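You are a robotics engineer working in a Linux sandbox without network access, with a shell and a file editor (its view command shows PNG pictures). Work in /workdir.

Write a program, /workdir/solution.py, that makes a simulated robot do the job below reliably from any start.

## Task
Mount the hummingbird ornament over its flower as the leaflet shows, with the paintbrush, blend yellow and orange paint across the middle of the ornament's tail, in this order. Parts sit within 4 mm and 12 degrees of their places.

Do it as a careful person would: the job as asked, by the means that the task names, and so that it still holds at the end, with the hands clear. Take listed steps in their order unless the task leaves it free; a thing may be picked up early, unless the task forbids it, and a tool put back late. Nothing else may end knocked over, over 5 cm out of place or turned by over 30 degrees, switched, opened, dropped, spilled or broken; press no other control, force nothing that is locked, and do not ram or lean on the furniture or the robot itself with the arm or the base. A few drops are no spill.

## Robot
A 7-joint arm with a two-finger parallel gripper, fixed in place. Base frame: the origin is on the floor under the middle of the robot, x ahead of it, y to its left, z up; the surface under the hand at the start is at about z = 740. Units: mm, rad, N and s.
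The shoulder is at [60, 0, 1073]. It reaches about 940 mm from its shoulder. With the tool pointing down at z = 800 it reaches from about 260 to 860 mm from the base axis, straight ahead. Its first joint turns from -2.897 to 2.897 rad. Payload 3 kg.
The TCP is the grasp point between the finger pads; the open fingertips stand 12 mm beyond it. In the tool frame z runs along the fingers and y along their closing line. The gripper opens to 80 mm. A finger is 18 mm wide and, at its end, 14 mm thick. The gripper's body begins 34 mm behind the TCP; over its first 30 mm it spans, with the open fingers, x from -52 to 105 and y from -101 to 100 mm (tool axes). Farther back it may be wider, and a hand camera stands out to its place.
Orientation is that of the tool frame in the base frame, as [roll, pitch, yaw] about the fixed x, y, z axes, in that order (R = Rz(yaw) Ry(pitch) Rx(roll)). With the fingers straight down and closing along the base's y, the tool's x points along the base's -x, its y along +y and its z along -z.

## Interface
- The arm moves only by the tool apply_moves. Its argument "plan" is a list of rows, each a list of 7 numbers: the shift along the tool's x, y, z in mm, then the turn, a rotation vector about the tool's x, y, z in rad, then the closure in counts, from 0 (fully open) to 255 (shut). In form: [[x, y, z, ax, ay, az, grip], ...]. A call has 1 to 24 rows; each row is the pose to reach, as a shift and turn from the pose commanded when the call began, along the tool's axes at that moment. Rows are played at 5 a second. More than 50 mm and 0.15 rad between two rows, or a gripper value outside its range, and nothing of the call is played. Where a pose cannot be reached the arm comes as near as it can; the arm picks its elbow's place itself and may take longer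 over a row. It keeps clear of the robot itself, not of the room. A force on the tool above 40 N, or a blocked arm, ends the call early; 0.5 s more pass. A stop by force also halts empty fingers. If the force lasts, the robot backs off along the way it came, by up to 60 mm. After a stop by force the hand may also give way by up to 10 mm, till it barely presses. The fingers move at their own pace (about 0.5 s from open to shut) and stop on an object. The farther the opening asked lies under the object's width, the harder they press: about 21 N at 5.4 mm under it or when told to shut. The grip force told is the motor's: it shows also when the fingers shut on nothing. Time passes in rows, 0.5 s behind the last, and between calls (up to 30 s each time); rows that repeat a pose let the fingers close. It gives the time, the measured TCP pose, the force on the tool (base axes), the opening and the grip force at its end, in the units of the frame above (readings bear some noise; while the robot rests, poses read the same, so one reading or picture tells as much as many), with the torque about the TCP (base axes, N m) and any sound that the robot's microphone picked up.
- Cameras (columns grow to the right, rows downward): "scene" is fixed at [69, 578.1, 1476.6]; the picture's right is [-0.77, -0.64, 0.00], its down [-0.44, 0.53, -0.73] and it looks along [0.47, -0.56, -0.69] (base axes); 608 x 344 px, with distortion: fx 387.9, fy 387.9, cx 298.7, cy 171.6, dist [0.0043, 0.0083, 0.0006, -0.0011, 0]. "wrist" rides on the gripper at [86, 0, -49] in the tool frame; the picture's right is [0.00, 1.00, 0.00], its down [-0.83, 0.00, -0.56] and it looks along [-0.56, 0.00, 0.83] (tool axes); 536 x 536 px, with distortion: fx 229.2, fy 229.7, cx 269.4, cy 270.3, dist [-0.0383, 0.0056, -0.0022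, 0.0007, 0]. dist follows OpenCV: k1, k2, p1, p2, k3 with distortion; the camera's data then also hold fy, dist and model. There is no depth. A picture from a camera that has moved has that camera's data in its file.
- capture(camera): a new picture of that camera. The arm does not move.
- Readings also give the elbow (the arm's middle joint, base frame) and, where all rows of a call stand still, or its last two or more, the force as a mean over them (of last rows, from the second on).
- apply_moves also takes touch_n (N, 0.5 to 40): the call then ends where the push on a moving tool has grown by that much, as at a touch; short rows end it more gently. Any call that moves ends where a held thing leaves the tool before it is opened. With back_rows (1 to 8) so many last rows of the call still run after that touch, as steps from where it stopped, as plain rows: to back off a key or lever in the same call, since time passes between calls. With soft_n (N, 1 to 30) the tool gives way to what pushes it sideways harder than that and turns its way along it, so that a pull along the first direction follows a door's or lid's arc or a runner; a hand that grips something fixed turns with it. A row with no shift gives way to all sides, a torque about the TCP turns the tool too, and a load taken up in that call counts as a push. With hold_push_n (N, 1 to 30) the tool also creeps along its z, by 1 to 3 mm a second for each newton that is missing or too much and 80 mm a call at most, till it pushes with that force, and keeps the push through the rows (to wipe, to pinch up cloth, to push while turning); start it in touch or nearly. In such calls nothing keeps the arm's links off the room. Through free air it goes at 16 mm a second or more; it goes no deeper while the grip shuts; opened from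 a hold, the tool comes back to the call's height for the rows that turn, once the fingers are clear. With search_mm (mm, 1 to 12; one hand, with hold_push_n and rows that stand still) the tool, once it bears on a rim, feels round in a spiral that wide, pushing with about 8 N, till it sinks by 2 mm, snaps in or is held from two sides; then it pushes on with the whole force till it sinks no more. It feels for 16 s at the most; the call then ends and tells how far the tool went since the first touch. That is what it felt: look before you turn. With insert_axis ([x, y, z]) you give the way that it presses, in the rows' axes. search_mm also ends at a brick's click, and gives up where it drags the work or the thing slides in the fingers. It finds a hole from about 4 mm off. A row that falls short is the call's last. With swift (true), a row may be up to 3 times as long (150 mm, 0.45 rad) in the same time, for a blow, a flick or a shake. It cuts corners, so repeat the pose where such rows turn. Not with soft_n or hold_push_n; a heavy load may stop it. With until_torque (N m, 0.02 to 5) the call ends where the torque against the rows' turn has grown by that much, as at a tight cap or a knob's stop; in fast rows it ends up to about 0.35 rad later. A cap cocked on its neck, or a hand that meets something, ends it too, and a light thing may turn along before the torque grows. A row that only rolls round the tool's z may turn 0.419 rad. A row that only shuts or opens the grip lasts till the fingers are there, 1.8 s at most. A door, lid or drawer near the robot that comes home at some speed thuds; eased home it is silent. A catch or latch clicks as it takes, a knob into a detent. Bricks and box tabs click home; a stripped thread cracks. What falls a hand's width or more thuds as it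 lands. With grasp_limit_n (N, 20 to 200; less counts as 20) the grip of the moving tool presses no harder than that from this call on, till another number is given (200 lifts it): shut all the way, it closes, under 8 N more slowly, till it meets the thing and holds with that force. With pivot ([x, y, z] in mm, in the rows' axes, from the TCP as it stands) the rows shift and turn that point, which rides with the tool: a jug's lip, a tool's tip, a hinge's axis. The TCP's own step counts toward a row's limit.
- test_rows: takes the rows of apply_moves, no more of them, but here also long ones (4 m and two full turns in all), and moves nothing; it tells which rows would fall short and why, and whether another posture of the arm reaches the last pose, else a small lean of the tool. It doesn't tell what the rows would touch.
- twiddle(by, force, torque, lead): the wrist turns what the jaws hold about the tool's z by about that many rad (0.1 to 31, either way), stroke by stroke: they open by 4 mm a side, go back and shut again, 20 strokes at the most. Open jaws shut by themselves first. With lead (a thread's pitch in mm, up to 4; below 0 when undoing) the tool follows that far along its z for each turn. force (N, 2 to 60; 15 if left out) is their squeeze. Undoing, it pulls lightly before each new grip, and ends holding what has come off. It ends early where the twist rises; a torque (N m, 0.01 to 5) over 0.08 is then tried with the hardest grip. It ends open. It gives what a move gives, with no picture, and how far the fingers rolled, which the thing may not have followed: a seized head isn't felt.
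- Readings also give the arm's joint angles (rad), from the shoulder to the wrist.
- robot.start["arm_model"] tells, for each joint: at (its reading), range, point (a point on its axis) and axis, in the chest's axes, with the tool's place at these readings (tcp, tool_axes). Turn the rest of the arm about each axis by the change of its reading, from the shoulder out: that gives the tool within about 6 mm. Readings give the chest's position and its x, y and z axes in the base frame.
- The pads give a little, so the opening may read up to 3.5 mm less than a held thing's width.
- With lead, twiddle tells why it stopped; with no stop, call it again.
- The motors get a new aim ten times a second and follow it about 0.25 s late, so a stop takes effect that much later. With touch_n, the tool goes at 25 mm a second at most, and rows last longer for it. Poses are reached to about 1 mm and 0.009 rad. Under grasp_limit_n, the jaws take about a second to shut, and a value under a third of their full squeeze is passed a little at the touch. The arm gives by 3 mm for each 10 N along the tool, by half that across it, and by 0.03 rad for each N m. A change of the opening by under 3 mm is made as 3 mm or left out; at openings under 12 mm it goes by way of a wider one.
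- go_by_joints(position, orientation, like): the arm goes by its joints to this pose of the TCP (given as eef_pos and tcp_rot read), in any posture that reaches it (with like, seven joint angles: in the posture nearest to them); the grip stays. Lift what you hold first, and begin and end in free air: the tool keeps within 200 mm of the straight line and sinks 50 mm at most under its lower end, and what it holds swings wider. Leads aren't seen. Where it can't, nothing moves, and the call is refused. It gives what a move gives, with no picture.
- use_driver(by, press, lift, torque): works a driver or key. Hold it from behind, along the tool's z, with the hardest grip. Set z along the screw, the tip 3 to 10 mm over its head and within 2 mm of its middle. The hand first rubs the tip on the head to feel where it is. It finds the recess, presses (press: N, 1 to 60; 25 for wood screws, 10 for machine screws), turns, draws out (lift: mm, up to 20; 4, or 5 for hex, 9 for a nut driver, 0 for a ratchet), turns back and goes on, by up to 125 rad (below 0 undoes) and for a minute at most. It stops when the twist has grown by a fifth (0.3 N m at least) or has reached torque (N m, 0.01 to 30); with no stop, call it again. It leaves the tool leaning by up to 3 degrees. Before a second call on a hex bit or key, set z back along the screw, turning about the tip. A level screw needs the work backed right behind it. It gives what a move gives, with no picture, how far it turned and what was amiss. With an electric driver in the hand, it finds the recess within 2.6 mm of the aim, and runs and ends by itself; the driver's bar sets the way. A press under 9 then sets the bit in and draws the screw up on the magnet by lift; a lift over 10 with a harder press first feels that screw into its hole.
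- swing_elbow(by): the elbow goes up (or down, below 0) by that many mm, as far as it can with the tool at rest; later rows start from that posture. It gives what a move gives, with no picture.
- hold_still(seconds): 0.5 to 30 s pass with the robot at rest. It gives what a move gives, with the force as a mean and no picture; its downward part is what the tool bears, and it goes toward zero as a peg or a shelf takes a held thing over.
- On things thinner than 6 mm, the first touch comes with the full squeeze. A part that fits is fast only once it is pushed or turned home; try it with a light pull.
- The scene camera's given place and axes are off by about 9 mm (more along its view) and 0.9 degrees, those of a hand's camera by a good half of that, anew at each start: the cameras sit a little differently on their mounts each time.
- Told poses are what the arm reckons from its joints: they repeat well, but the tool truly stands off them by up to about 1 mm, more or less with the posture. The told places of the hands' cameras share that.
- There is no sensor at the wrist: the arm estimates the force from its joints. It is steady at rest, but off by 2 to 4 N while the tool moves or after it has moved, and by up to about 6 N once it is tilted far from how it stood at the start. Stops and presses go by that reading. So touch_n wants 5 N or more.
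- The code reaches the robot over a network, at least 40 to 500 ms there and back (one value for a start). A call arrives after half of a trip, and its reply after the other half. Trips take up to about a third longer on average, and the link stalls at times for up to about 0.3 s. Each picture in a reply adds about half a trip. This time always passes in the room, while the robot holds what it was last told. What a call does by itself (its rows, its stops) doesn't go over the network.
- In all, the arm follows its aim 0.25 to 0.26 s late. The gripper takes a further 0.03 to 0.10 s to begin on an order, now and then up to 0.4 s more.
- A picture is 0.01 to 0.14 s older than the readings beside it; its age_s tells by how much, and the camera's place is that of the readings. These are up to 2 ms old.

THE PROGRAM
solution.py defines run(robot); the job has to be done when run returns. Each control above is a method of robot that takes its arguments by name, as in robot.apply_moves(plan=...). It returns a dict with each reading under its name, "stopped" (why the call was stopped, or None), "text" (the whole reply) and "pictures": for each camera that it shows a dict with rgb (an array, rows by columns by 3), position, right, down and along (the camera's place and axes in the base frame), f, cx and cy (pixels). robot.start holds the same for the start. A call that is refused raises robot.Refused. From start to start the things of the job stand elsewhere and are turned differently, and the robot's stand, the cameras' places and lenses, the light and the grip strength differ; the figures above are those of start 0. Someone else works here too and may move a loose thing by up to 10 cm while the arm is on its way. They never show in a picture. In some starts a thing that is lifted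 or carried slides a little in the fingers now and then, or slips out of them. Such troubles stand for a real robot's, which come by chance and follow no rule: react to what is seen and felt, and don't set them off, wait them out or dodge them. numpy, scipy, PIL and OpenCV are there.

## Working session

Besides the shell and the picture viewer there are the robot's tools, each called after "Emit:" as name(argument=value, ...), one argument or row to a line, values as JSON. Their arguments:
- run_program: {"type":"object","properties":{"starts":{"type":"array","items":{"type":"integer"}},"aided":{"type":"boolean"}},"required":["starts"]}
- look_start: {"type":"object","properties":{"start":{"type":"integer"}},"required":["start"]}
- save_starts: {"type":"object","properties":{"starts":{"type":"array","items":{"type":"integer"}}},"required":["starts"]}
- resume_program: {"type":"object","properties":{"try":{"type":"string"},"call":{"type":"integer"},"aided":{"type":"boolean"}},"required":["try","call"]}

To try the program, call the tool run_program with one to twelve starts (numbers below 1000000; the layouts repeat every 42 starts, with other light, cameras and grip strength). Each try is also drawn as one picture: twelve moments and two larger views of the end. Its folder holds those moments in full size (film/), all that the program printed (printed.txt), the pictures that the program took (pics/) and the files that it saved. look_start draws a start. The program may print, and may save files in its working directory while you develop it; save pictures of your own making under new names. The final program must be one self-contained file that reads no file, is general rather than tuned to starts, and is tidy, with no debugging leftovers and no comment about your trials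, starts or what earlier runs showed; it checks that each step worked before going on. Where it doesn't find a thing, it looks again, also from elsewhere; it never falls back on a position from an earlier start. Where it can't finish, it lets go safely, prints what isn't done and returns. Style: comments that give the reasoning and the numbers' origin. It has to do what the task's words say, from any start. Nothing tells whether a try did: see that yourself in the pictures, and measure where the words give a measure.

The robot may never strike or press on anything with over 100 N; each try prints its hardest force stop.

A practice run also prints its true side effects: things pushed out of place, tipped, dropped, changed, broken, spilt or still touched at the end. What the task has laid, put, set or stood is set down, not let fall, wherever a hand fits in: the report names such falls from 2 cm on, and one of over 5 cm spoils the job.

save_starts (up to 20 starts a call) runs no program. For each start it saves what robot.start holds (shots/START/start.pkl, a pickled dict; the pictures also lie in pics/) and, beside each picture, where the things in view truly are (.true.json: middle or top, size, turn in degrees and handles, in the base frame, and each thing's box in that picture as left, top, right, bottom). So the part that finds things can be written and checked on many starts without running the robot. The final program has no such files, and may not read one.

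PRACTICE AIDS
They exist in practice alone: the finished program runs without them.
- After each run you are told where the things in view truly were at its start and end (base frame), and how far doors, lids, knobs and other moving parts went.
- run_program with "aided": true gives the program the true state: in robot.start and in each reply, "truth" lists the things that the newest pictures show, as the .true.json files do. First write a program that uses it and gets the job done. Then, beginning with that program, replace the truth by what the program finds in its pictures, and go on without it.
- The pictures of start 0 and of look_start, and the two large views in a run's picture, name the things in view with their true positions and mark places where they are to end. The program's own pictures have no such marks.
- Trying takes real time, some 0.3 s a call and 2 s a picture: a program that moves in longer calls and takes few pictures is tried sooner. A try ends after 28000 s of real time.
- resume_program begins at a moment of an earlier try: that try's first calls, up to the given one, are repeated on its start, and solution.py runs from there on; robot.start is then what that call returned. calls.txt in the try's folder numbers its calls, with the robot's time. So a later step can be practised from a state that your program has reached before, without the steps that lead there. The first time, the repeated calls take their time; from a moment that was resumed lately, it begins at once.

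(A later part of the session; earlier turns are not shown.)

```bash
cd /workdir && cat src/50_colour.py src/55_held.py
```

```text
# ---------------------------------------------------------------------------------------------
# Colours. A colour is (log red/green, log blue/green) less the same for the blue table top in
# that picture, which takes out exposure and colour cast. The class limits were read off
# pictures of the things.
# ---------------------------------------------------------------------------------------------

def chroma(view):
    """Per pixel: redness, blueness and log brightness, each relative to the table's."""
    if "chroma" not in view.maps:
        red, green, blue = np.moveaxis(np.log(np.maximum(view.image, 0) + 6), 2, 0)
        colour = np.dstack([red - green, blue - green, green])
        if view.mount.table_colour is None:
            # The first picture is aimed at the table, which is the bluest large thing in it.
            middle = colour[100:320, 130:400]
            blueness = middle[..., 1] - middle[..., 0]
            view.mount.table_colour = np.median(middle[blueness > np.percentile(blueness, 85) - 0.2], axis=0)
        reference = view.mount.table_colour
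        table = (np.linalg.norm((colour - reference)[..., :2], axis=2) < 0.08) & (view.unhidden() > 0)
        if table.sum() > 5000:
            reference = np.median(colour[table], axis=0)
        view.maps["chroma"] = (colour - reference).astype(np.float32)
    return np.moveaxis(view.maps["chroma"], 2, 0)


def above(value, limit, softness=0.06):
    return np.clip((value - limit) / (2 * softness) + 0.5, 0, 1)


def near(a, b, centre, radius):
    return above(radius, np.hypot(a - centre[0], b - centre[1]), 0.3 * radius)


COLOURS = {
    "table": lambda a, b, v: near(a, 0.7 * b, (-0.01, 0), 0.09),
    "slate": lambda a, b, v: near(a, b, (0.14, -0.06), 0.07),
    "dish": lambda a, b, v: near(a, b, (0.16, -0.17), 0.085),
    "paper": lambda a, b, v: near(a, b, (0.21, -0.16), 0.08) * above(v, -0.3, 0.3),
    "pine": lambda a, b, v: near(a, b, (0.36, -0.44), 0.13),
    "oak": lambda a, b, v: near(a, b, (0.54, -0.55), 0.13),
    "green": lambda a, b, v: above(-b, 0.42, 0.15) * above(0.05, a),
    "red": lambda a, b, v: above(a, 0.65, 0.2) * above(b, -0.55, 0.1),
    "blue": lambda a, b, v: above(b, 0.18, 0.08) * above(0.05, a),
    "yellow": lambda a, b, v: above(-b, 0.9, 0.15) * above(a, 0.2) * above(0.62, a),
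    "orange": lambda a, b, v: above(-b, 0.7, 0.1) * above(a, 0.66),
    "warm": lambda a, b, v: above(a, 0.27) * above(-b, 0.27),
    "dark": lambda a, b, v: above(-v, 0.7, 0.25) * above(a, 0.12),
    "shade": lambda a, b, v: above(-v, 0.6, 0.15),
    "black": lambda a, b, v: above(-v, 0.9, 0.3),
    "thing": lambda a, b, v: above(np.hypot(a, 0.8 * b), 0.15, 0.06),
}


def colour_map(view, name):
    """How well each pixel fits a colour class, from 0 to 1."""
    if name not in view.maps:
        view.maps[name] = COLOURS[name](*chroma(view)).astype(np.float32)
    return view.maps[name]


class Evidence:
    """What some views show of the colour classes, less what known things account for."""

    def __init__(self, views, known=()):
        self.views, self.known, self.maps = views, known, {}

    def of(self, view, name):
        if (view, name) not in self.maps:
            taken = np.zeros(view.rgb.shape[:2], np.uint8)
            for shape, T in self.known:
                if shape is DISH and name in PAINTS:
                    taken |= view.silhouette([rings((3, 13)) + (*PAINTS[name], 0)], T)
                # Leaflet and bird show every colour.
                elif name in ("thing", shape.colour) or (name != "table" and shape in (LEAFLET, BIRD)):
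                    taken |= view.silhouette(shape.pieces, T)
            taken = cv2.dilate(taken, np.ones((5, 5), np.uint8))
            self.maps[view, name] = colour_map(view, name) * (1 - np.float32(0.7) * taken)
        return self.maps[view, name]

    def at(self, name, points, views=None):
        """The mean fit to a colour class at these points; near views are sharper and count more."""
        total, weight = 0.0, 1e-3
        for view in self.views if views is None else views:
            pixels = view.project(points)
            share = sample(view.unhidden(), pixels) * (
                400 / np.linalg.norm(points - view.camera[:3, 3], axis=-1)) ** 3
            total, weight = total + share * sample(self.of(view, name), pixels), weight + share
        return total / weight

    def best_views(self, point, radius, count=4):
        """The views that show most of the surroundings of a point, and show them largest."""
        around = point + rings((0, 0.4 * radius), (0, radius), sides=6)
        worth = [sample(view.unhidden(), view.project(around)).mean() ** 2
                 / np.linalg.norm(point - view.camera[:3, 3]) for view in self.views]
        return [self.views[k] for k in np.argsort(worth)[::-1][:count] if worth[k] > 0]

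    def agreement(self, shape, poses, views=None):
        """For each pose, how well the shape's patches fit their colours; 1 at best."""
        poses = np.asarray(poses)
        total = sum(weight * self.at(name, points @ np.swapaxes(poses[..., :3, :3], -1, -2)
                                     + poses[..., None, :3, 3], views).mean(-1)
                    for name, points, weight in shape.patches)
        return total / sum(max(patch[2], 0) for patch in shape.patches)


# ---------------------------------------------------------------------------------------------
# Searching for things. Blobs of a thing's colour give places, a set of turns gives poses at
# each place, random steps improve the best of those, and the edges settle the rest.
# ---------------------------------------------------------------------------------------------

RANDOM = np.random.default_rng(0)
FLAT = np.array([1, 1, 0, 0, 0, 1.0])       # the freedoms of a thing that slides on the table
FREE = np.ones(6)
YAWS = np.array([turn(k * 10 * DEG * Z) for k in range(36)])


def blobs(evidence, shape, centre, reach, height, allowed, count):
    """The places within reach of a centre where most of the shape's main colour is seen."""
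    cell = 4.0 if shape.radius < 150 else 12.0
    axis = np.arange(-reach, reach + 1, cell)
    points = grid(centre[0] + axis, centre[1] + axis, height)
    inside = allowed(points) & (np.linalg.norm(points[:, :2] - centre[:2], axis=1) <= reach)
    seen = np.zeros(len(points), np.float32)
    seen[inside] = evidence.at(shape.colour, points[inside]) ** 2
    seen = cv2.GaussianBlur(seen.reshape(len(axis), -1), (0, 0), 0.35 * shape.radius / cell).ravel() * inside
    places = []
    while len(places) < count and seen.max() > 0.02:
        places.append(points[seen.argmax()])
        seen[np.linalg.norm(points - places[-1], axis=1) < 0.6 * shape.radius] = 0
    return places


def improve(score, poses, middle, spread, axes=np.eye(3)):
    """Lets each pose climb to a better score by random steps of shrinking size.

    spread is the first step's size along and about the axes, which pass through middle."""
    poses = np.array(poses)
    best, rows = score(poses), np.arange(len(poses))
    for scale in np.geomspace(1, 0.08, 10):
        steps = RANDOM.normal(size=(len(poses), 40, 6)) * spread * scale
        turns = Rotation.from_rotvec(steps[..., 3:].reshape(-1, 3) @ axes.T).as_matrix()
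        tried = np.repeat(poses[:, None], 40, 1)
        centres = tried[..., :3, :3] @ middle + tried[..., :3, 3] + steps[..., :3] @ axes.T
        tried[..., :3, :3] = turns.reshape(len(poses), 40, 3, 3) @ tried[..., :3, :3]
        tried[..., :3, 3] = centres - tried[..., :3, :3] @ middle
        scores = score(tried)
        winner = scores.argmax(1)
        better = scores[rows, winner] > best
        poses[better], best[better] = tried[rows, winner][better], scores[rows, winner][better]
    return poses, best


def settle(evidence, shape, T, freedom, views=None, reaches=(5, 4, 3, 2, 2)):
    """Fits a pose to the edges. Returns it with its quality: the mean of the colours' agreement
    and the edges' support."""
    views = evidence.best_views(apply(T, shape.middle), shape.radius) if views is None else views
    T, support = fit(views, shape, T, freedom * (4, 4, 4, 0.1, 0.1, 0.1), pose(apply(T, shape.middle)),
                     evidence.known, reaches)
    return T, (support + float(evidence.agreement(shape, T, views))) / 2


def search(evidence, shape, places, stance=None, freedom=FREE):
    """The best pose at one of the places and its quality. stance is a pose whose tilt and height
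    the search begins with; without one the thing may lie any way."""
    middle, found = shape.patches[0][1].mean(0), []
    kept, placed = (20, FREE) if stance is None else (4, FLAT)
    for place in places:
        views = evidence.best_views(place, shape.radius)
        if not views:
            continue
        poses = ALL_TURNS.copy() if stance is None else YAWS @ stance
        poses[:, :3, 3] += (place - poses[:, :3, :3] @ middle - poses[:, :3, 3]) * placed[:3]

        def score(poses):
            return evidence.agreement(shape, poses, views)

        starts = []
        for k in np.argsort(-score(poses)):
            if all(np.trace(poses[k, :3, :3].T @ T[:3, :3]) < 1 + 2 * math.cos(0.5) for T in starts):
                starts.append(poses[k])
                if len(starts) == kept:
                    break
        spread = freedom * np.repeat([0.15 * shape.radius, 0.15], 3)
        found += [(value, T, views) for T, value in zip(*improve(score, starts, middle, spread))]
    found.sort(key=lambda option: -option[0])
    settled = [settle(evidence, shape, T, freedom, views) for value, T, views in found[:kept + 2]
               if value > 0.8 * found[0][0]]
    return max(settled, key=lambda option: option[1], default=(None, 0.0))


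def survey_targets(evidence, offset):
    """Places for overview pictures, (point, azimuth, tilt), over table that the views show.

    There has to be table to either side of the hand too, as a wall may stand at its edge."""
    patch = grid(range(-150, 51, 20), range(-30, 31, 20), 0)
    targets = []
    for radius, tilt, azimuths in [(450, 10 * DEG, range(-90, 91, 30)), (760, 25 * DEG, range(-100, 101, 20))]:
        for azimuth in np.array(azimuths) * DEG + offset:
            place = shift(SHOULDER[0], 0, TABLE) @ turn(azimuth * Z) @ shift(radius)
            if all(evidence.at("table", apply(place, patch + side * Y)).mean() > 0.25 for side in (-130, 130)):
                targets.append((place[:3, 3], azimuth, tilt))
    return targets


def table_outline(evidence):
    """The corners of the table top: the convex hull of the largest stretch of its colour."""
    axis = np.arange(-1300, 1301, 10.0)
    points = grid(axis, axis, TABLE)
    mask = (evidence.at("table", points) > 0.7).reshape(len(axis), -1).astype(np.uint8)
    mask = cv2.morphologyEx(mask, cv2.MORPH_OPEN, np.ones((3, 3), np.uint8))
    _, labels, stats, _ = cv2.connectedComponentsWithStats(mask)
    top = points[labels.ravel() == 1 + stats[1:, cv2.CC_STAT_AREA].argmax(), :2]
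    return ConvexHull(top)


# ---------------------------------------------------------------------------------------------
# What the fingers hold. The pads fix all but three freedoms: a part may slide along them (the
# tool's x and z) and pivot between them (about its y).
# ---------------------------------------------------------------------------------------------

STILL = np.array([0.7, 0.3, 0.7, 0.012, 0.02, 0.012])
SLID = np.array([2.5, 0.3, 2.5, 0.012, 0.15, 0.012])
WOBBLED = np.array([2.5, 1.0, 2.5, 0.07, 0.15, 0.07])
SLIDE_COST = 4.5      # a slide has to explain this many more points of the silhouette


class HeldPart:
    """Finds the held part's pose in one picture. grip is its last known pose in the tool frame;
    behind lists the things (shape, pose) whose colours must not be taken for its own."""

    least_quality = 0.45

    def __init__(self, view, shape, grip, behind):
        self.view, self.shape, self.before = view, shape, view.tool @ grip
        local = apply(grip, shape.cloud) * (1, 0, 1)
        pinched = local[(np.abs(local - 2 * Z) < 10).all(1)]
        self.pads = view.tool @ pose(pinched.mean(0) if len(pinched) else 2 * Z)
        # Wings and petals are no flat plates, so these also settle out of the pads' plane.
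        self.slid = WOBBLED if shape in (BIRD, FLOWER) else SLID
        self.hue = np.max([colour_map(view, name) for name, _, weight in shape.patches if weight > 0.25], 0)
        self.only_own = self.hue * view.unhidden()
        # Faces in the hand's shadow may be too dark to show their colour.
        self.own = np.maximum(self.hue, colour_map(view, "shade"))
        for other, T in behind:
            if other is not PLINTH and apply(inverse(view.camera @ shift(z=20)) @ T, other.corners)[:, 2].min() > 0:
                self.only_own[cv2.dilate(view.silhouette(other.pieces, T), np.ones((5, 5), np.uint8)) > 0] = 0

    def misses(self, T, shifts):
        """For copies of a pose moved by the shifts: how much of the silhouette is not borne out.

        It wants a step in the picture, with the part's colour on its inside only. The three
        freedoms move it up and down the picture, so its level stretches count most."""
        view = self.view
        points, normals, _ = contour(view, self.shape.pieces, T)
        marks, mark_normals = marks_in_view(view, self.shape, T)
        outer = np.arange(len(points) + len(marks)) < len(points)
        points, normals = np.vstack([points, marks]), np.vstack([normals, mark_normals])
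        pixels = view.project(apply(T, points) + np.reshape(shifts, (-1, 1, 3)))
        step = sample(view.image, pixels + 1.5 * normals) - sample(view.image, pixels - 1.5 * normals)
        miss = np.where(outer, 0.6, 0.3) * np.maximum(0, 1 - np.linalg.norm(step, axis=-1) / 20) - 0.15
        if self.shape is not BIRD:
            miss += outer * (1 - sample(self.own, pixels - 2.5 * normals)
                             + 0.6 * sample(self.only_own, pixels + 2.5 * normals))
        return (miss * sample(view.unhidden(), pixels)) @ (0.1 + normals[:, 1] ** 2)

    def slides(self, T):
        """The shifts to be tried, in the pads' frame."""
        focus = self.shape.marks[1].mean(0) if self.shape is BRUSH else self.shape.middle
        sight = unit((self.view.camera[:3, 3] - apply(T, focus)) @ self.pads[:3, :3] * (1, 0, 1))
        # Across the line of sight a mm is 2 px; along it the picture changes little.
        return grid(np.arange(-10, 10.1, 0.8), np.arange(-6, 6.1, 3), 0)[:, :2] @ [np.cross(Y, sight), sight]

    def guesses(self, T, count=4):
        """The likeliest slides and pivots, from a grid over all three."""
        local, shifts = inverse(self.pads) @ T, self.slides(T)
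        lever = np.linalg.norm(apply(local, self.shape.corners)[:, [0, 2]], axis=1).max()
        angles = np.linspace(-0.5, 0.5, 2 * int(lever / 3) + 1)
        changes = np.vstack([np.c_[shifts, np.tile(angle * Y, (len(shifts), 1))] for angle in angles])
        costs = ((changes / self.slid) ** 2).sum(1) + np.concatenate(
            [self.misses(self.pads @ turn(angle * Y) @ local, shifts @ self.pads[:3, :3].T) for angle in angles])
        best = []
        for _ in range(count):
            best.append(changes[costs.argmin()])
            costs[(np.abs(changes - best[-1]) < (3, 1, 3, 1, 0.06, 1)).all(1)] = math.inf
        return best

    def fit(self, height=None):
        """The part's pose in the tool frame, and the fit's quality. height is that of the part's
        origin, if a touch has told it."""
        view, shape, T = self.view, self.shape, self.before
        still = STILL * (3 if shape is BIRD else 1)
        options = []
        for start in [None, np.zeros(6)] + self.guesses(T):
            spread = still if start is None else self.slid
            found, support = fit([view], shape, T, spread, self.pads, (), (4, 3, 2, 2), start, height)
            change = inverse(self.pads) @ found @ inverse(T) @ self.pads
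            oddness = np.sum((np.r_[change[:3, 3], rotvec(change)] / spread) ** 2) + (0 if start is None else SLIDE_COST)
            options.append((self.misses(found, (0, 0, 0))[0] + oddness, found, support))
        _, found, support = min(options, key=lambda option: option[0])
        points = apply(found, shape.patches[0][1])
        points = points[in_sight(view, points)]
        share = sample(self.own, view.project(points)).mean() if len(points) > 2 else support
        return inverse(view.tool) @ found, (support + share) / 2


class HeldRod(HeldPart):
    """Post and stem may slide far along their length, and only their ends tell by how much."""

    least_quality = 0.7

    def __init__(self, view, shape, grip, behind):
        super().__init__(view, shape, grip, behind)
        self.pads = frame(self.pads[:3, 3], self.before[:3, 2], view.tool[:3, 1])
        self.slid = SLID * (0.8, 1, 3, 1, 1, 1)

    def slides(self, T):
        return grid(np.arange(-4, 4.1, 2), 0, np.arange(-27, 27.1, 0.6))

    def misses(self, T, shifts):
        """The side that faces the camera has to show the rod's colour from end to end. An end's
        own face may not, since at a grazing angle it mirrors the room."""
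        view, (half, _, length) = self.view, self.shape.corners.max(0)
        T = frame(T[:3, 3], T[:3, 2], view.tool[:3, 1])
        eye = apply(inverse(T), view.camera[:3, 3])
        front, across = math.copysign(half, eye[0]), np.linspace(-0.5, 0.5, 3) * half

        def seen(image, points):
            pixels = view.project(apply(T, points) + np.reshape(shifts, (-1, 1, 3)))
            return sample(image, pixels), sample(view.unhidden(), pixels)

        def share(image, x, heights):
            return np.multiply(*seen(image, grid(x, across, heights))).mean(-1)

        def step(points, way):
            (a, shown), (b, _) = seen(view.image, points + way), seen(view.image, points - way)
            return np.mean(np.log1p(np.linalg.norm(a - b, axis=-1) / 5) * shown, axis=-1)

        miss = 15 * share(1 - self.hue, front, np.linspace(5, length - 5, 16))
        miss -= 3 * sum(step(grid(front, y, np.linspace(5, length - 5, 12)), 0.6 * Y) for y in (-half, half))
        for end, out in [(0, -1), (length, 1)]:
            facing = out * unit(eye - end * Z)[2]
            outer = -front if facing > 0 else front     # the edge on the silhouette
            miss += 12 * share(1 - self.hue, front, end - out * np.linspace(0.8, 4, 4))
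            miss += 12 * share(self.only_own, outer, end + out * np.linspace(0.8, 4, 4))
            miss += 12 * above(facing, 0.4, 0.05) * share(1 - self.own, np.linspace(-0.7, 0.7, 4) * half, end)
            miss -= sum(2 * step(grid(x, across, end), 0.6 * Z) for x in (front, outer))
        return miss


class HeldBrush(HeldPart):
    def misses(self, T, shifts):
        """The brush runs straight up the picture, so only what changes along it tells its pose:
        its colours, and the steps at both ends of ferrule and bristles."""
        view = self.view

        def seen(image, points):
            return sample(image, view.project(apply(T, points) + np.reshape(shifts, (-1, 1, 3))))

        def share(colour, low, high, z):
            return seen(colour_map(view, colour), grid(np.linspace(low, high, 8), 0, z)).mean(-1)

        miss = (12 * (2 - share("blue", 33, 39.5, 4.2) - share("warm", 41, 47, 4.2))
                + 6 * (share("warm", 90, 96, 0) - share("warm", 83, 89, 0))
                + 6 * (share("blue", -104, -92, 0) - share("blue", -86, -74, 0)))
        for mark in self.shape.marks:
            step = (seen(view.image, mark + 0.6 * X) - seen(view.image, mark - 0.6 * X)).mean(1)
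            miss -= 3 * np.log1p(np.linalg.norm(step, axis=-1) / 5)
        return miss
```

```bash
cd /workdir && cat src/60_arm.py src/70_scene.py src/72_grasps.py
```

```text
# ---------------------------------------------------------------------------------------------
# The arm
# ---------------------------------------------------------------------------------------------

class Arm:
    """Moves are given as poses in the base frame and sent as rows from the measured pose."""

    def __init__(self, robot):
        self.robot = robot
        self.reading = robot.start
        self.closure = 0
        self.mount_samples = []
        self.mount = Mount(inverse(self.pose) @ told_camera(robot.start["pictures"]["wrist"]))

    @property
    def pose(self):
        return pose(self.reading["eef_pos"], Rotation.from_euler("xyz", self.reading["tcp_rot"]).as_matrix())

    @property
    def gap(self):
        return float(self.reading["finger_gap"])

    @property
    def force(self):
        return np.array(self.reading["contact_force"], float)

    def play(self, poses, origin=None, **options):
        """Plays the poses, one a row. False if a touch, a force or the arm's reach ended it.

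        origin is the present pose where a picture has told it better than the readings do."""
        for first in range(0, len(poses), 24):
            here = inverse(self.pose if origin is None else origin if first == 0 else poses[first - 1])
            rows = [[*map(float, (here @ T)[:3, 3]), *map(float, rotvec(here @ T)), self.closure]
                    for T in poses[first:first + 24]]
            self.reading = self.robot.apply_moves(plan=rows, **options)
            if self.reading["stopped"] or "out of reach" in self.reading["text"]:
                return False
        return True

    def slide(self, goal, step=20.0, origin=None, **options):
        return self.play(line(self.pose if origin is None else origin, goal, step), origin, **options)

    def set_gap(self, gap, **options):
        self.closure = int(round(255 * (1 - min(max(gap, 0), 80) / 80)))
        self.play([self.pose], **options)

    def wait(self):
        self.reading = self.robot.hold_still(seconds=1.0)

    def go(self, goal, room):
        route = find_route(self.pose, goal, room)
        if route is None:
            raise Setback("no free way for the arm")
        if not self.play(route):
            raise Setback("the arm was stopped on its way")
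        self.keep_elbow_up(room)

    def keep_elbow_up(self, room):
        """The arm's own choice of elbow drifts; bring it back to the posture planned with."""
        found = posture(self.pose)
        if found is not None and np.linalg.norm(found[1] - self.reading["elbow"]) > 70 and room(self.pose) > 15:
            try:
                self.reading = self.robot.go_by_joints(
                    position=self.reading["eef_pos"], orientation=self.reading["tcp_rot"],
                    like=found[0].tolist())
            except self.robot.Refused:
                pass

    def look(self):
        picture = self.robot.capture(camera="wrist")["pictures"]["wrist"]
        if not self.mount.calibrated:
            # eef_pos is noisy by some tenths of a mm, so the told mount is averaged.
            self.mount_samples.append(inverse(self.pose) @ told_camera(picture))
            samples = np.array(self.mount_samples)
            self.mount.told = pose(samples[:, :3, 3].mean(0),
                                   Rotation.from_matrix(samples[:, :3, :3]).mean().as_matrix())
        return View(picture, self.mount, self.gap)

    def aimed_at(self, target, distance, azimuth, tilt):
        """The tool pose whose camera sees the target along a line tilted towards the azimuth."""
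        T = turn(azimuth * Z) @ turn((math.acos(self.mount.told[2, 2]) - tilt) * Y) @ DOWN
        T[:3, 3] = np.asarray(target) - apply(T @ self.mount.told, (0, 0, distance))
        return T


# ---------------------------------------------------------------------------------------------
# Where things are
# ---------------------------------------------------------------------------------------------

# In the order in which they are looked for: what is found no longer misleads the later ones.
SHAPES = {"leaflet": LEAFLET, "plinth": PLINTH, "block": BLOCK, "post": POST, "stem": STEM,
          "dish": DISH, "rest": REST, "brush": BRUSH, "flower": FLOWER, "lower leaf": LEAF,
          "upper leaf": LEAF, "bird": BIRD}
ALWAYS_FLAT = ("leaflet", "plinth", "block", "dish", "rest")
GOOD = 0.62         # quality: true poses reach 0.7 to 1, false ones stay under 0.55


def upright(T):
    return T[2, 2] > math.cos(6 * DEG)


class Scene:
    def __init__(self, fixed_camera):
        self.poses = {}
        self.mounted = []       # the parts that ride on the plinth
        self.table = None
        self.fixtures = balls((*fixed_camera, 70))

    def known(self, *but):
        return [(SHAPES[name], T) for name, T in self.poses.items() if name not in but]

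    def cloud(self, *but):
        return np.vstack([self.fixtures] + [apply(T, shape.cloud) for shape, T in self.known(*but)])

    def middle(self, name):
        return apply(self.poses[name], SHAPES[name].middle)

    def note(self, name, T):
        if name == "brush":
            # It is round, so the roll about its length is chosen with its y level.
            T = rolled(T, np.cross(Z, T[:3, 0]))
        if name == "plinth" and self.mounted:
            # With its holes filled it looks the same both ways round; nobody turns it that far.
            if T[:3, 0] @ self.poses[name][:3, 0] < 0:
                T = T @ turn(math.pi * Z)
            for part in self.mounted:
                self.poses[part] = T @ inverse(self.poses[name]) @ self.poses[part]
        self.poses[name] = T

    def on_table(self, points, margin=10):
        return (points[:, :2] @ self.table.equations[:, :2].T + self.table.equations[:, 2]).max(1) < -margin

    def ground(self, place):
        """The height of what a thing at this place would lie on."""
        tops = [T[2, 3] + SHAPES[name].corners[:, 2].max() for name, T in self.poses.items()
                if name in ("plinth", "block")
                and (np.abs(apply(inverse(T), place))[:2] < SHAPES[name].corners.max(0)[:2]).all()]
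        return max(tops, default=TABLE)

    def seek(self, name, views, centre=SHOULDER, reach=1150):
        """Searches the views for a thing within reach of a centre; returns pose and quality."""
        shape, evidence = SHAPES[name], Evidence(views, self.known(name))
        height = TABLE + (60 if name == "leaflet" else min(shape.middle[2], 15) + 3)
        places = blobs(evidence, shape, centre, reach, height, self.on_table, 6 if name == "leaflet" else 4)
        # Height and tilt only show in several views of a calibrated camera.
        solid = len(views) > 1 and views[0].mount.calibrated
        if name == "brush":
            # It lies on the table, or up to 9 mm higher and 7 degrees askew on dish or rest.
            found = search(evidence, shape, places, shift(z=TABLE + 9), FLAT + 0.3 * solid * (FREE - FLAT))
            if solid and found[1] < 0.75:       # once it has fallen, it may lean on anything
                return max(found, search(evidence, shape, places, shift(z=TABLE + 20)), key=lambda option: option[1])
            return found
        found = [search(evidence, shape, places, self.poses.get(name, shift(z=TABLE)), FLAT)]
        places = [place + (self.ground(place) - TABLE) * Z for place in places[:2]]
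        if solid and name not in ALWAYS_FLAT:
            found += [search(evidence, shape, [place], shift(z=place[2] - height) @ rest, FLAT)
                      for place in places for rest in rests_of(shape)]
        T, quality = max(found, key=lambda option: option[1])
        # The bird rests on whichever tips meet the table, and a fallen part may lean on something.
        if (name == "bird" and len(views) > 1) or (solid and name not in ALWAYS_FLAT and quality < 0.82):
            other, other_quality = search(evidence, shape, places)
            if other_quality > quality + 0.04:
                T, quality = other, other_quality
        # It may even have been caught by the parts on the plinth.
        if solid and name not in ALWAYS_FLAT and quality < 0.75 and self.mounted:
            places = [place for z in (45, 75, 105)
                      for place in blobs(evidence, shape, self.middle("plinth"), 100, TABLE + z, self.on_table, 1)]
            other, other_quality = search(evidence, shape, places)
            if other_quality > quality + 0.04:
                T, quality = other, other_quality
        return T, quality

    def chart(self, views):
        """Finds all things in the overview pictures, well enough to keep clear of them."""
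        self.table = table_outline(Evidence(views))
        self.poses = {}
        for name in SHAPES:
            if name in self.poses:
                continue
            T, quality = self.seek(name, views)
            # Until the camera is calibrated, the edges of several views do not quite meet.
            if quality > GOOD - 0.15:
                self.note(name, T)
                if name == "block":
                    self.stock_block(Evidence(views))

    def stock_block(self, evidence):
        """The block is the same both ways round, but for the post and the stem in it."""
        slots = {"post": POST_IN_BLOCK, "stem": STEM_IN_BLOCK}
        ways = [self.poses["block"] @ turn(angle * Z) for angle in (0, math.pi)]
        T = max(ways, key=lambda T: sum(evidence.agreement(SHAPES[n], T @ slots[n]) for n in slots))
        self.poses["block"] = T
        for name, slot in slots.items():
            if evidence.agreement(SHAPES[name], T @ slot) > 0.15:
                self.poses[name] = T @ slot

    def add_wall(self):
        """Takes the table's edge behind the leaflet for a wall."""
        back = self.poses["leaflet"][:3, 1]
        corners = cv2.boxPoints(cv2.minAreaRect(self.table.points[self.table.vertices].astype(np.float32)))
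        k = np.argmax((corners + np.roll(corners, -1, 0)) @ back[:2])
        edge = np.linspace(corners[k], corners[(k + 1) % 4], 70)
        wall = [np.c_[edge, np.full(len(edge), z)] for z in np.arange(TABLE, 1300, 25)]
        self.fixtures = np.vstack([self.fixtures] + wall)

    def watch(self, view, hiding=()):
        """Follows things that someone has moved: those that this view shows to be gone."""
        evidence = Evidence([view])
        for name, T in list(self.poses.items()):
            shape = SHAPES[name]
            points = apply(T, shape.patches[0][1])
            if name in self.mounted + ["leaflet"] or np.linalg.norm(points[0] - view.camera[:3, 3]) > 450:
                continue
            visible = in_sight(view, points, self.known(name) + list(hiding))
            if visible.mean() > 0.6 and evidence.at(shape.colour, points[visible]).mean() < 0.5:
                found, quality = self.seek(name, [view], self.middle(name), 130)
                if quality > GOOD + 0.1:
                    self.note(name, found)


# ---------------------------------------------------------------------------------------------
# How each part may be held, and where it goes
# ---------------------------------------------------------------------------------------------

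# tool: the tool's pose in the part's frame, once the fingers are shut.
Grasp = collections.namedtuple("Grasp", "tool width opening cost skew", defaults=[0.0])
MOVING_ONLY = 3.0   # grasps of this cost are not firm enough for mounting
APPROACH = 45.0     # the hand comes in, and leaves, along its fingers over this length
EMPTY = 1.2         # the opening reads less than this on nothing; a wing is 3 mm thick
GRIP_FORCE = 25.0   # more than the jaws give; asking for a limit makes them close gently


def entry(grasp):
    """The tool's pose in the part's frame before the fingers shut."""
    return grasp.tool @ shift(z=3) @ turn(grasp.skew * X) @ shift(z=-3)


def grasps_at(shape, centre, closing, width, cost=0.0, depths=(0, 4), depth_cost=0.04):
    """All ways to pinch a shape at one spot: from all round the closing line, with the camera
    on either side, and with the spot some depths out from the TCP towards the fingertips."""
    found = []
    opening = max(width + 12, 18)
    fingers = finger_boxes(opening) + finger_boxes(width + 6)
    start = np.cross(closing, X if abs(unit(closing)[0]) < 0.7 else Y)
    for side, roll, depth in itertools.product((1, -1), range(0, 360, 10), depths):
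        tool = frame(centre, start, side * np.asarray(closing)) @ turn(roll * DEG * Y) @ shift(z=-depth)
        points = apply(inverse(tool), shape.cloud)
        if (box_distance(HAND_BOXES, points) > 3 and box_distance(fingers, points) > 0.5
                and all(box_distance(fingers[:4], points + back * Z) > 1 for back in (12, 24, 36))):
            found.append(Grasp(tool, width, opening, cost + depth_cost * (depth - depths[0])))
    return found


def bird_grasps():
    """Best is a wing near its root, where it is broad and a push on the peg has little lever.
    Head, tail and peg serve to move it, where it lies so that no wing can be had."""
    def normal(plate):
        return np.linalg.svd(plate - plate.mean(0))[2][2]

    tail = np.array(TAIL)[:, :3]
    found = (grasps_at(BIRD, (20, 0, 31), Y, 19, MOVING_ONLY, (3, 6))
             + grasps_at(BIRD, tail.mean(0), normal(tail), 3, MOVING_ONLY, (2, 7))
             + grasps_at(BIRD, tail.mean(0), Y, 21, MOVING_ONLY + 0.5, (2, 7))
             + [g for d in (X, Y) for g in grasps_at(BIRD, 7 * Z, d, 5, MOVING_ONLY, (4, 8))])
    for wing, out in itertools.product(np.array([RIGHT_WING, LEFT_WING])[..., :3], (0.35, 0.55)):
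        spot = (1 - out) * wing[[1, 6]].mean(0) + out * wing[[3, 4, 5]].mean(0)
        found += grasps_at(BIRD, spot, normal(wing), 3, (out - 0.35) / 2, (0, 4, 9))
    return found


def brush_grasps():
    """For painting it is held near its middle, with the bristles in the camera's view. Only the
    handle's line of contact with the pads keeps it from pivoting, so that should be long.
    It pivots towards the camera, so it had better lean away from it at first."""
    found, along = [], np.linspace(-15, 15, 61)[:, None] * X
    for x, lean, depth, side in itertools.product((10, 22, -2, -14, 34, 46, -30, -46, -62, -76),
                                                  (0, 10, 20, 30, -15, -30), range(3, 13), (math.pi, 0)):
        tool = shift(x) @ turn((math.pi - lean * DEG) * Y) @ turn(side * Z) @ shift(z=-depth)
        contact = apply(inverse(tool), along + x * X)
        length = 0.5 * np.sum((np.abs(contact[:, 0]) < 9) & (contact[:, 2] < 11))
        firm = side and lean >= 0 and -14 <= x <= 22
        if length > 8 and (firm or (depth in (4, 7, 9, 10) and lean % 15 == 0)):
            width = np.interp(x, (-89, 10, 52), (5, 10, 8.4))
            cost = abs(x - 10) / 80 + (19 - length) / 20 + 0.04 * depth + abs(lean - 20) / 80
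            found += [Grasp(turn(roll * DEG * X) @ tool, width, width + 9, cost + abs(roll) / 25 + MOVING_ONLY * (not firm))
                      for roll in (0, -12, 12)]
    return found


@functools.cache
def grasps_of(shape):
    """Post and stem are held as low as leaves their top in the camera's view. The greater depths
    are for parts that lie on the table. The widths are the openings read when holding each part."""
    level = [np.array([math.cos(a), math.sin(a), 0]) for a in np.arange(8) * math.pi / 8]
    if shape is POST:
        return [g for d in (X, Y) for z, cost in [(68, 0), (78, 0.2)]
                for g in grasps_at(shape, z * Z, d, 14, cost, (0, 7, 10, 13))]
    if shape is STEM:
        return [g for d in (X, Y) for z, cost in [(46, 0), (56, 0.2), (22, 0), (12, 0.2)]
                for g in grasps_at(shape, z * Z, d, 8, cost, (0, 9.5, 13, 17))]
    if shape is LEAF:
        # Along the leaf, one finger stands over the blade, which then cannot droop. A leaf on its
        # edge is taken by the faces with the hole.
        return (grasps_at(shape, 8 * Z, Y, 16, 0.1, (5.5, 7.5, 9.5, 12), 0.15)
                + grasps_at(shape, 9 * Z, X, 16, 0, (8, 9.5, 11), 0.15)
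                + grasps_at(shape, 5 * Z, Y, 16, MOVING_ONLY, (7, 10, 13))
                + grasps_at(shape, 6.5 * Z, Z, 13, MOVING_ONLY, (7, 10, 13)))
    if shape is FLOWER:
        return ([g for d in level[1::2] for g in grasps_at(shape, 27 * Z, d, 42, 0, (0, 3, 6))]
                + [g for d in level for g in grasps_at(shape, 6 * Z, d, 20, 0.5, (6, 9))])
    return bird_grasps() if shape is BIRD else brush_grasps()


@functools.cache
def makeshift_grasps_of(shape):
    """Grasps for tight places: on the flower's rim wherever its petals point, and on wing or tail
    coming in askew, so that the closing fingers turn the bird straight."""
    if shape is FLOWER:
        return [g for a in np.arange(0, 180, 7.5) * DEG
                for g in grasps_at(shape, 27 * Z, (math.cos(a), math.sin(a), 0), 44, MOVING_ONLY, (3, 9))]
    found = []
    for grasp, angle in itertools.product(grasps_of(shape), (-24, -12, 12, 24)):
        if grasp.width == 3:
            skewed = grasp._replace(opening=24, cost=MOVING_ONLY + grasp.cost + abs(angle) / 20, skew=angle * DEG)
            points = apply(inverse(entry(skewed)), shape.cloud)
            if all(box_distance(HAND_BOXES + finger_boxes(24), points + back * Z) > 1 for back in (0, 15, 30)):
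                found.append(skewed)
    return found


def fits_over_table(T, grasp):
    return T[2, 2] < 0.1 and height_of(HAND_BOXES, T) > 4 and height_of(finger_boxes(grasp.opening), T) > 0.7


def pose_cost(T, grasp, points, margin=2.0):
    """The cost of gripping or letting go at this tool pose; inf if the hand cannot."""
    if not fits_over_table(T, grasp) or posture(shift(z=60) @ T) is None:
        return math.inf
    least, worst = math.inf, 0.0
    for back in (0, 15, 30, APPROACH):
        there = T @ shift(z=-back)
        room = clearance(there, grasp.opening, points, table_under_fingers=False)
        if room < margin + 2 * (back == APPROACH):
            return math.inf
        least, worst = min(least, room), max(worst, strain(there))
    return worst + 0.5 * angle_between(T[:3, 2], -Z) ** 2 + 0.06 * max(0.0, 7 - least)


# holder: what it goes into or onto. place: its seat in the holder's frame, as the leaflet shows.
# travel: how far it slides from the first contact to the seat. turns: what leaves it the same.
Seat = collections.namedtuple("Seat", "holder place travel turns")
HOLE_DEPTH, FLOWER_SOCKET, POST_SOCKET = 16.0, 12.0, 17.5
QUARTERS = [turn(k * 90 * DEG * Z) for k in range(4)]
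SEATS = {
    "post": Seat("plinth", shift(*POST_HOLE, PLINTH_TOP - HOLE_DEPTH), HOLE_DEPTH, QUARTERS),
    "stem": Seat("plinth", shift(*STEM_HOLE, PLINTH_TOP - HOLE_DEPTH), HOLE_DEPTH,
                 QUARTERS + [T @ end_over_end(STEM_LENGTH) for T in QUARTERS]),
    "lower leaf": Seat("stem", shift(z=HOLE_DEPTH), STEM_LENGTH - HOLE_DEPTH, [np.eye(4)]),
    "upper leaf": Seat("stem", shift(z=HOLE_DEPTH + LEAF_HEIGHT) @ turn(-90 * DEG * Z),
                       STEM_LENGTH - HOLE_DEPTH - LEAF_HEIGHT, [np.eye(4)]),
    "flower": Seat("stem", shift(z=STEM_LENGTH - FLOWER_SOCKET), FLOWER_SOCKET,
                   [turn(k * 45 * DEG * Z) for k in range(8)]),
    "bird": Seat("post", shift(z=POST_LENGTH - POST_SOCKET), POST_SOCKET, [np.eye(4)]),
}
```

```bash
cd /workdir && cat src/75_job.py
```

```text
# ---------------------------------------------------------------------------------------------
# Looking for things
# ---------------------------------------------------------------------------------------------

class Finder:
    def __init__(self, robot):
        self.arm = Arm(robot)
        fixed = told_camera(robot.start["pictures"]["scene"])
        self.scene = Scene(fixed[:3, 3])
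        # The hand may start beside the table, but the fixed camera is aimed at the work.
        self.work_azimuth = heading(apply(fixed, (TABLE - fixed[2, 3]) / fixed[2, 2] * Z) - SHOULDER)
        self.survey_offsets = itertools.cycle(np.array([0, 10, -5, 5, -10]) * DEG)
        self.held = self.grasp = self.grip = None       # grip: the held thing's pose in the tool frame
        self.lost_at = {}

    def room(self):
        points, gap = self.scene.cloud(), self.arm.gap
        load = (SHAPES[self.held], self.grip) if self.held else None
        return lambda T: clearance(T, gap, points, load)

    def go(self, T):
        self.arm.go(T, self.room())

    def load(self, view):
        return [(SHAPES[self.held], view.tool @ self.grip)] if self.held else []

    def look(self):
        view = self.arm.look()
        if view.mount.calibrated:
            self.scene.watch(view, self.load(view))
        return view

    def look_aside(self, view):
        """Blanks the held thing out of a view that is to be searched for others."""
        for shape, T in self.load(view):
            view.unhidden()[cv2.dilate(view.silhouette(shape.pieces, T), np.ones((9, 9), np.uint8)) > 0] = 0
        return view

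    def look_at(self, target, distance=170, tilt=10, side=0):
        """A picture from as near to the given distance and angles (degrees) as the arm gets."""
        outward, options = heading(target - SHOULDER), []
        for a, t, extra in itertools.product(range(-180, 180, 15), range(0, 80, 10), (0, 40, 90, 160)):
            T = self.arm.aimed_at(target, distance + extra, outward + a * DEG, t * DEG)
            options.append((abs(wrap((a - side) * DEG)) + abs(t - tilt) / 40 + extra / 80 + strain(T), T))
        room = self.room()
        for cost, T in sorted(options, key=lambda option: option[0]):
            if cost < 10 and room(T) > 22 and find_route(self.arm.pose, T, room):
                self.go(T)
                return self.look_aside(self.look())
        raise Setback("no place to look from")

    def overview(self):
        """Pictures of the whole table from high above all things, each time from other places."""
        offset = next(self.survey_offsets)
        azimuth = self.work_azimuth + offset
        first = apply(shift(SHOULDER[0], 0, TABLE) @ turn(azimuth * Z), 470 * X)
        self.go(self.arm.aimed_at(first, 480, azimuth, 10 * DEG))
        views, visited = [self.look_aside(self.arm.look())], [first]
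        while True:
            targets = [target for target in survey_targets(Evidence(views), offset)
                       if np.linalg.norm(visited - target[0], axis=1).min() > 60]
            if not targets:
                return views
            place, azimuth, tilt = min(targets, key=lambda t: np.linalg.norm(t[0] - visited[-1]))
            visited.append(place)
            T = self.arm.aimed_at(place, 420, azimuth, tilt)
            if self.room()(T) > 30:
                self.go(T)
                views.append(self.look_aside(self.arm.look()))

    def get_bearings(self):
        """Charts the table, calibrates the hand camera on the plinth, and charts it again."""
        scene, views = self.scene, self.overview()
        scene.chart(views)
        for name in ("leaflet", "plinth"):
            if name not in scene.poses:
                raise Setback(f"the {name} is not to be seen")
        scene.add_wall()
        close = [self.look_at(scene.middle("plinth") + 10 * Z, *angles) for angles in [
            (220, 20, -60), (150, 10, -90), (150, 45, 0), (150, 10, 90), (160, 40, 60)]]
        T = scene.poses["plinth"]
        wide = [view for view in views
                if sample(view.unhidden(), view.project(apply(T, PLINTH.corners))).min() > 0.9]
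        # From far to near, since the camera's error shifts the nearest pictures most.
        T, _ = calibrate(wide + close[:1], PLINTH, T)
        T, support = calibrate(wide + close, PLINTH, T)
        if support < 0.7:
            self.arm.mount.error = np.eye(4)
            raise Setback("the hand camera could not be calibrated")
        self.arm.mount.calibrated = True
        leaflet = scene.poses["leaflet"]
        scene.chart(views + close)
        scene.poses.setdefault("leaflet", leaflet)
        scene.note("plinth", T)

    def find(self, name):
        """Gets a thing's pose from close pictures: at its last place, then all over the table."""
        scene, shape = self.scene, SHAPES[name]
        near = scene.middle(name) if name in scene.poses else self.lost_at.pop(name, None)
        for _ in range(3):
            views = []
            for tilt, side in [] if near is None else [(15, 0), (40, 60), (40, -60)]:
                views.append(self.look_at(near, 175, tilt, side))
                T, quality = self.refit(name, views)
                # A leaf on its back looks much like one the right way up, so both are tried.
                if quality < 0.8 or shape is LEAF:
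                    T, quality = max((T, quality), scene.seek(name, views, near, 200), key=lambda e: e[1])
                if quality > GOOD:
                    near = apply(T, shape.middle)
                    # Height and tilt have to be triangulated.
                    if len(views) == 3 or (quality > 0.8 and (len(views) == 2 or name in ALWAYS_FLAT)):
                        scene.note(name, T)
                        return self.orient_post(views) if shape is POST else None
            T, quality = scene.seek(name, self.overview())
            near = apply(T, shape.middle) if quality > GOOD - 0.15 else None
        raise Setback(f"the {name} is not to be found")

    def orient_post(self, views):
        """The post's outline is the same both ways round. So one of its ends is looked at: the
        socket in its top is darker than the wood round it by a factor of 1.8 or more."""
        T = self.scene.poses["post"]
        ends = sorted([T, T @ end_over_end(POST_LENGTH)], key=lambda E: E[:3, 2] @ (unit(T[:3, 3] - SHOULDER) - Z))
        for k in range(5):
            for view, (E, other) in itertools.product(views, (ends, ends[::-1])):
                inside = apply(E, grid([-1, 0, 1], [-1, 0, 1], POST_LENGTH))
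                around = apply(E, border(4.8, 4.8, POST_LENGTH))
                if (unit(view.camera[:3, 3] - inside[4]) @ E[:3, 2] > 0.55
                        and in_sight(view, inside, self.scene.known("post")).all()):
                    light = [np.median(sample(chroma(view)[2].copy(), view.project(p))) for p in (inside, around)]
                    self.scene.poses["post"] = E if light[1] - light[0] > math.log(1.35) else other
                    return
            E = ends[k % 2]
            side = wrap(heading(-E[:3, 2]) - heading(E[:3, 3] - SHOULDER)) / DEG
            tilt = min(angle_between(E[:3, 2], Z) / DEG, 55 + 5 * k)
            views = [self.look_at(apply(E, POST_LENGTH * Z), 150, tilt, side)]
        raise Setback("the ends of the post cannot be seen")

    @staticmethod
    def stands(name, T):
        return name in ALWAYS_FLAT or (name not in ("bird", "brush") and upright(T) and T[2, 3] < TABLE + 7)

    def refit(self, name, views):
        """Refines a known pose; one view cannot tell height and tilt, so it leaves them."""
        T = self.scene.poses.get(name)
        if T is None:
            return None, 0.0
        freedom = FLAT if len(views) == 1 or self.stands(name, T) else FREE
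        return settle(Evidence(views, self.scene.known(name)), SHAPES[name], T, freedom, views)


# ---------------------------------------------------------------------------------------------
# Taking and putting down. A use is a function that gives the cost of a grasp for the step that
# follows the taking; inf where that grasp will not do.
# ---------------------------------------------------------------------------------------------

class Handler(Finder):
    def fetch(self, name, use):
        """Takes a thing in a way that suits the use. Where it lies so that no such grasp is to be
        had, it is first put down nearer, or nearer to upright."""
        for _ in range(5):
            self.find(name)
            options = self.grasp_options(name)
            best, choice = 10, None
            for cost, grasp in options:
                if cost < best and (total := cost + use(grasp)) < best:
                    best, choice = total, grasp
            if choice is not None:
                return self.take(name, choice)
            if options:
                self.move(name, options, use)
            else:
                self.make_room(name)
        raise Setback(f"the {name} cannot be held as it has to be")

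    def grasp_options(self, name, *ignored):
        """The grasps that can be had of a thing as it lies, (cost, grasp), the cheapest first."""
        T, shape, points = self.scene.poses[name], SHAPES[name], self.scene.cloud(name, *ignored)
        options = [(grasp.cost + pose_cost(T @ entry(grasp), grasp, points), grasp)
                   for grasp in grasps_of(shape) + makeshift_grasps_of(shape)]
        return sorted((option for option in options if option[0] < math.inf), key=lambda option: option[0])

    def move(self, name, options, use):
        grasp, T = self.plan_resting(name, options, use)
        self.take(name, grasp)
        self.put_down(T)

    def make_room(self, name):
        """Moves away another of the loose parts, if that is what keeps the hand from a thing."""
        for other in SEATS:
            if other in self.scene.poses and other not in self.scene.mounted + [name] and self.grasp_options(name, other):
                self.find(other)
                return self.move(other, self.grasp_options(other), lambda grasp: 0.0)
        raise Setback(f"the hand cannot get at the {name}")

    def free_places(self, name, count=3):
        """Clear places on the table where the arm is nimble, the nearest to the plinth first."""
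        scene = self.scene
        places = grid(range(-700, 701, 25), range(-700, 701, 25), TABLE)
        radius = np.linalg.norm((places - SHOULDER)[:, :2], axis=1)
        keep = (np.abs(radius - 520) < 140) & scene.on_table(places, 110) & (np.abs(np.arctan2(
            places[:, 1], places[:, 0])) < 110 * DEG)
        places, radius = places[keep], radius[keep]
        room = KDTree(scene.cloud(name)[:, :2]).query(places[:, :2])[0] - SHAPES[name].radius
        costs = (np.linalg.norm(places - scene.poses["plinth"][:3, 3], axis=1) / 5 + np.abs(radius - 520) / 3
                 - np.minimum(room, 110) + 1000 * (room < 20))
        chosen = []
        for _ in range(count):
            chosen.append(places[costs.argmin()])
            costs[np.linalg.norm(places - chosen[-1], axis=1) < 100] = math.inf
        return chosen

    def plan_resting(self, name, options, use):
        """Picks one of the options (cost, grasp), and a pose on the table to put the thing in.
        Best is one from which it can be taken for the use; else it should end nearer upright."""
        shape, points, places = SHAPES[name], self.scene.cloud(name), self.free_places(name)
        useful = ([grasp for grasp in grasps_of(shape) if grasp.cost < 1 and use(grasp) < 10]
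                  or [grasp for grasp in grasps_of(shape) if grasp.cost >= 1 and use(grasp) < 10])
        plans = []
        for stance in stances_of(shape):
            holds = list(itertools.islice((option for option in options
                                           if fits_over_table(stance.pose @ option[1].tool, option[1])), 12))
            if holds:
                onward = [grasp for grasp in useful if fits_over_table(stance.rest @ grasp.tool, grasp)]
                lean = 1 - stance.rest[2, 2]
                cost = 0.3 * stance.fall + (lean if onward else 6 + 10 * lean)
                foreseen = onward[::1 + len(onward) // 12] if stance.fall < 0.1 else []
                plans.append((cost, stance.pose, holds, foreseen))
        best, choice = math.inf, None
        for least, start, holds, onward in sorted(plans, key=lambda plan: plan[0]):
            for place, yaw in itertools.product(places, YAWS[::3]):
                if least + holds[0][0] + 0.8 >= best:
                    break
                T = shift(*place[:2]) @ yaw @ start
                cost, grasp = min(((least + cost + pose_cost(T @ grasp.tool, grasp, points), grasp)
                                   for cost, grasp in holds), key=lambda option: option[0])
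                if onward and cost < best:
                    cost += min([5] + [pose_cost(T @ other.tool, other, points) for other in onward])
                if cost < best:
                    best, choice = cost, (grasp, T)
        if choice is None:
            raise Setback(f"no way to move the {name}")
        return choice

    def take(self, name, grasp):
        arm, scene = self.arm, self.scene
        planned = scene.poses[name]
        arm.set_gap(grasp.opening)
        self.go(planned @ entry(grasp) @ shift(z=-APPROACH))
        view = self.look()
        T, quality = self.refit(name, [view])
        distance, angle = difference(T, planned)
        if quality < GOOD - 0.1 or distance > 8 or angle > 12 * DEG:
            raise Setback(f"the {name} is not where it was")
        scene.note(name, T)
        goal = scene.poses[name] @ entry(grasp)
        way = line(view.tool, goal @ shift(z=-30), 8) + line(goal @ shift(z=-30), goal, 3)
        arm.play(way, view.tool, touch_n=8)
        if difference(arm.pose, goal)[0] > 3:
            arm.slide(arm.pose @ shift(z=-30))
            raise Setback(f"the fingers met something on their way to the {name}")
        # Closing centres the part between the pads and lines it up with them; the rest of the
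        # arm's error stays in the grip.
        error = inverse(goal) @ arm.look().tool
        arm.set_gap(0, grasp_limit_n=GRIP_FORCE)
        self.grip = inverse(grasp.tool @ shift(error[0, 3], 0, error[2, 3]) @ turn(rotvec(error)[1] * Y))
        self.held, self.grasp = name, grasp
        del scene.poses[name]
        if not max(grasp.width - 5, EMPTY) < arm.gap < grasp.width + 3.5:
            self.let_go()
            raise Setback(f"the fingers did not close on the {name}")
        self.lift(20)

    def lift(self, guided):
        """Straight up: slowly over the length that a seat may guide it, then till it is clear."""
        start, room = self.arm.pose, self.room()
        top = next((h for h in range(int(guided) + 20, 100, 10) if room(shift(z=h) @ start) > 10), guided + 20)
        slow_end = shift(z=guided) @ start
        if not self.arm.play(line(start, slow_end, 3) + line(slow_end, shift(z=top) @ start, 8)):
            raise Setback(f"the {self.held} did not come up")

    def check_grip(self, view, height=None):
        """Sees how the held thing sits in the fingers now."""
        if self.arm.gap < EMPTY:
            raise Setback(f"the {self.held} has slipped out")
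        kind = {"brush": HeldBrush, "post": HeldRod, "stem": HeldRod}.get(self.held, HeldPart)
        grip, quality = kind(view, SHAPES[self.held], self.grip, self.scene.known()).fit(height)
        if quality < kind.least_quality:
            raise Regrip(f"the {self.held} is not as it should be in the fingers")
        self.grip = grip

    def put_down(self, T):
        """Lowers the held thing into a pose till it touches, and lets go."""
        arm = self.arm
        self.go(shift(z=30) @ T @ inverse(self.grip))
        view = self.look()
        try:
            self.check_grip(view)
        except Regrip:
            pass        # however it sits, the touch ends the way down
        goal = T @ inverse(self.grip)
        if height_of(HAND_BOXES, goal) < 2:
            goal = shift(z=-30) @ view.tool
        # The way ends 3 mm low, or where the fingertips would meet the table.
        low = shift(z=-min(3.0, height_of(finger_boxes(self.grasp.opening), goal) - 0.5)) @ goal
        over = shift(z=12) @ low
        arm.play(line(view.tool, over, 4) + line(over, low, 1), view.tool, touch_n=5.5)
        self.let_go()

    def lay_aside(self, use):
        name = self.held
        self.put_down(self.plan_resting(name, [(0.0, self.present_grasp())], use)[1])

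    def present_grasp(self):
        return self.grasp._replace(tool=inverse(self.grip))

    def let_go(self):
        """Opens the fingers and draws the hand back along them."""
        arm = self.arm
        self.scene.note(self.held, arm.pose @ self.grip)
        self.held = None
        arm.set_gap(self.grasp.opening)
        start = arm.pose
        arm.play(line(start, start @ shift(z=-20), 4) + line(start @ shift(z=-20), start @ shift(z=-APPROACH), 9),
                 touch_n=12)

    def take_stock(self):
        """After a setback: if the fingers are empty, the thing lies somewhere below them."""
        self.arm.wait()
        if self.held and self.arm.gap < EMPTY:
            self.lost_at[self.held] = np.r_[(self.arm.pose @ self.grip)[:2, 3], TABLE]
            self.held = None
        if self.room()(self.arm.pose) < 10:
            self.arm.slide(shift(z=25) @ self.arm.pose, 4, touch_n=10)
```

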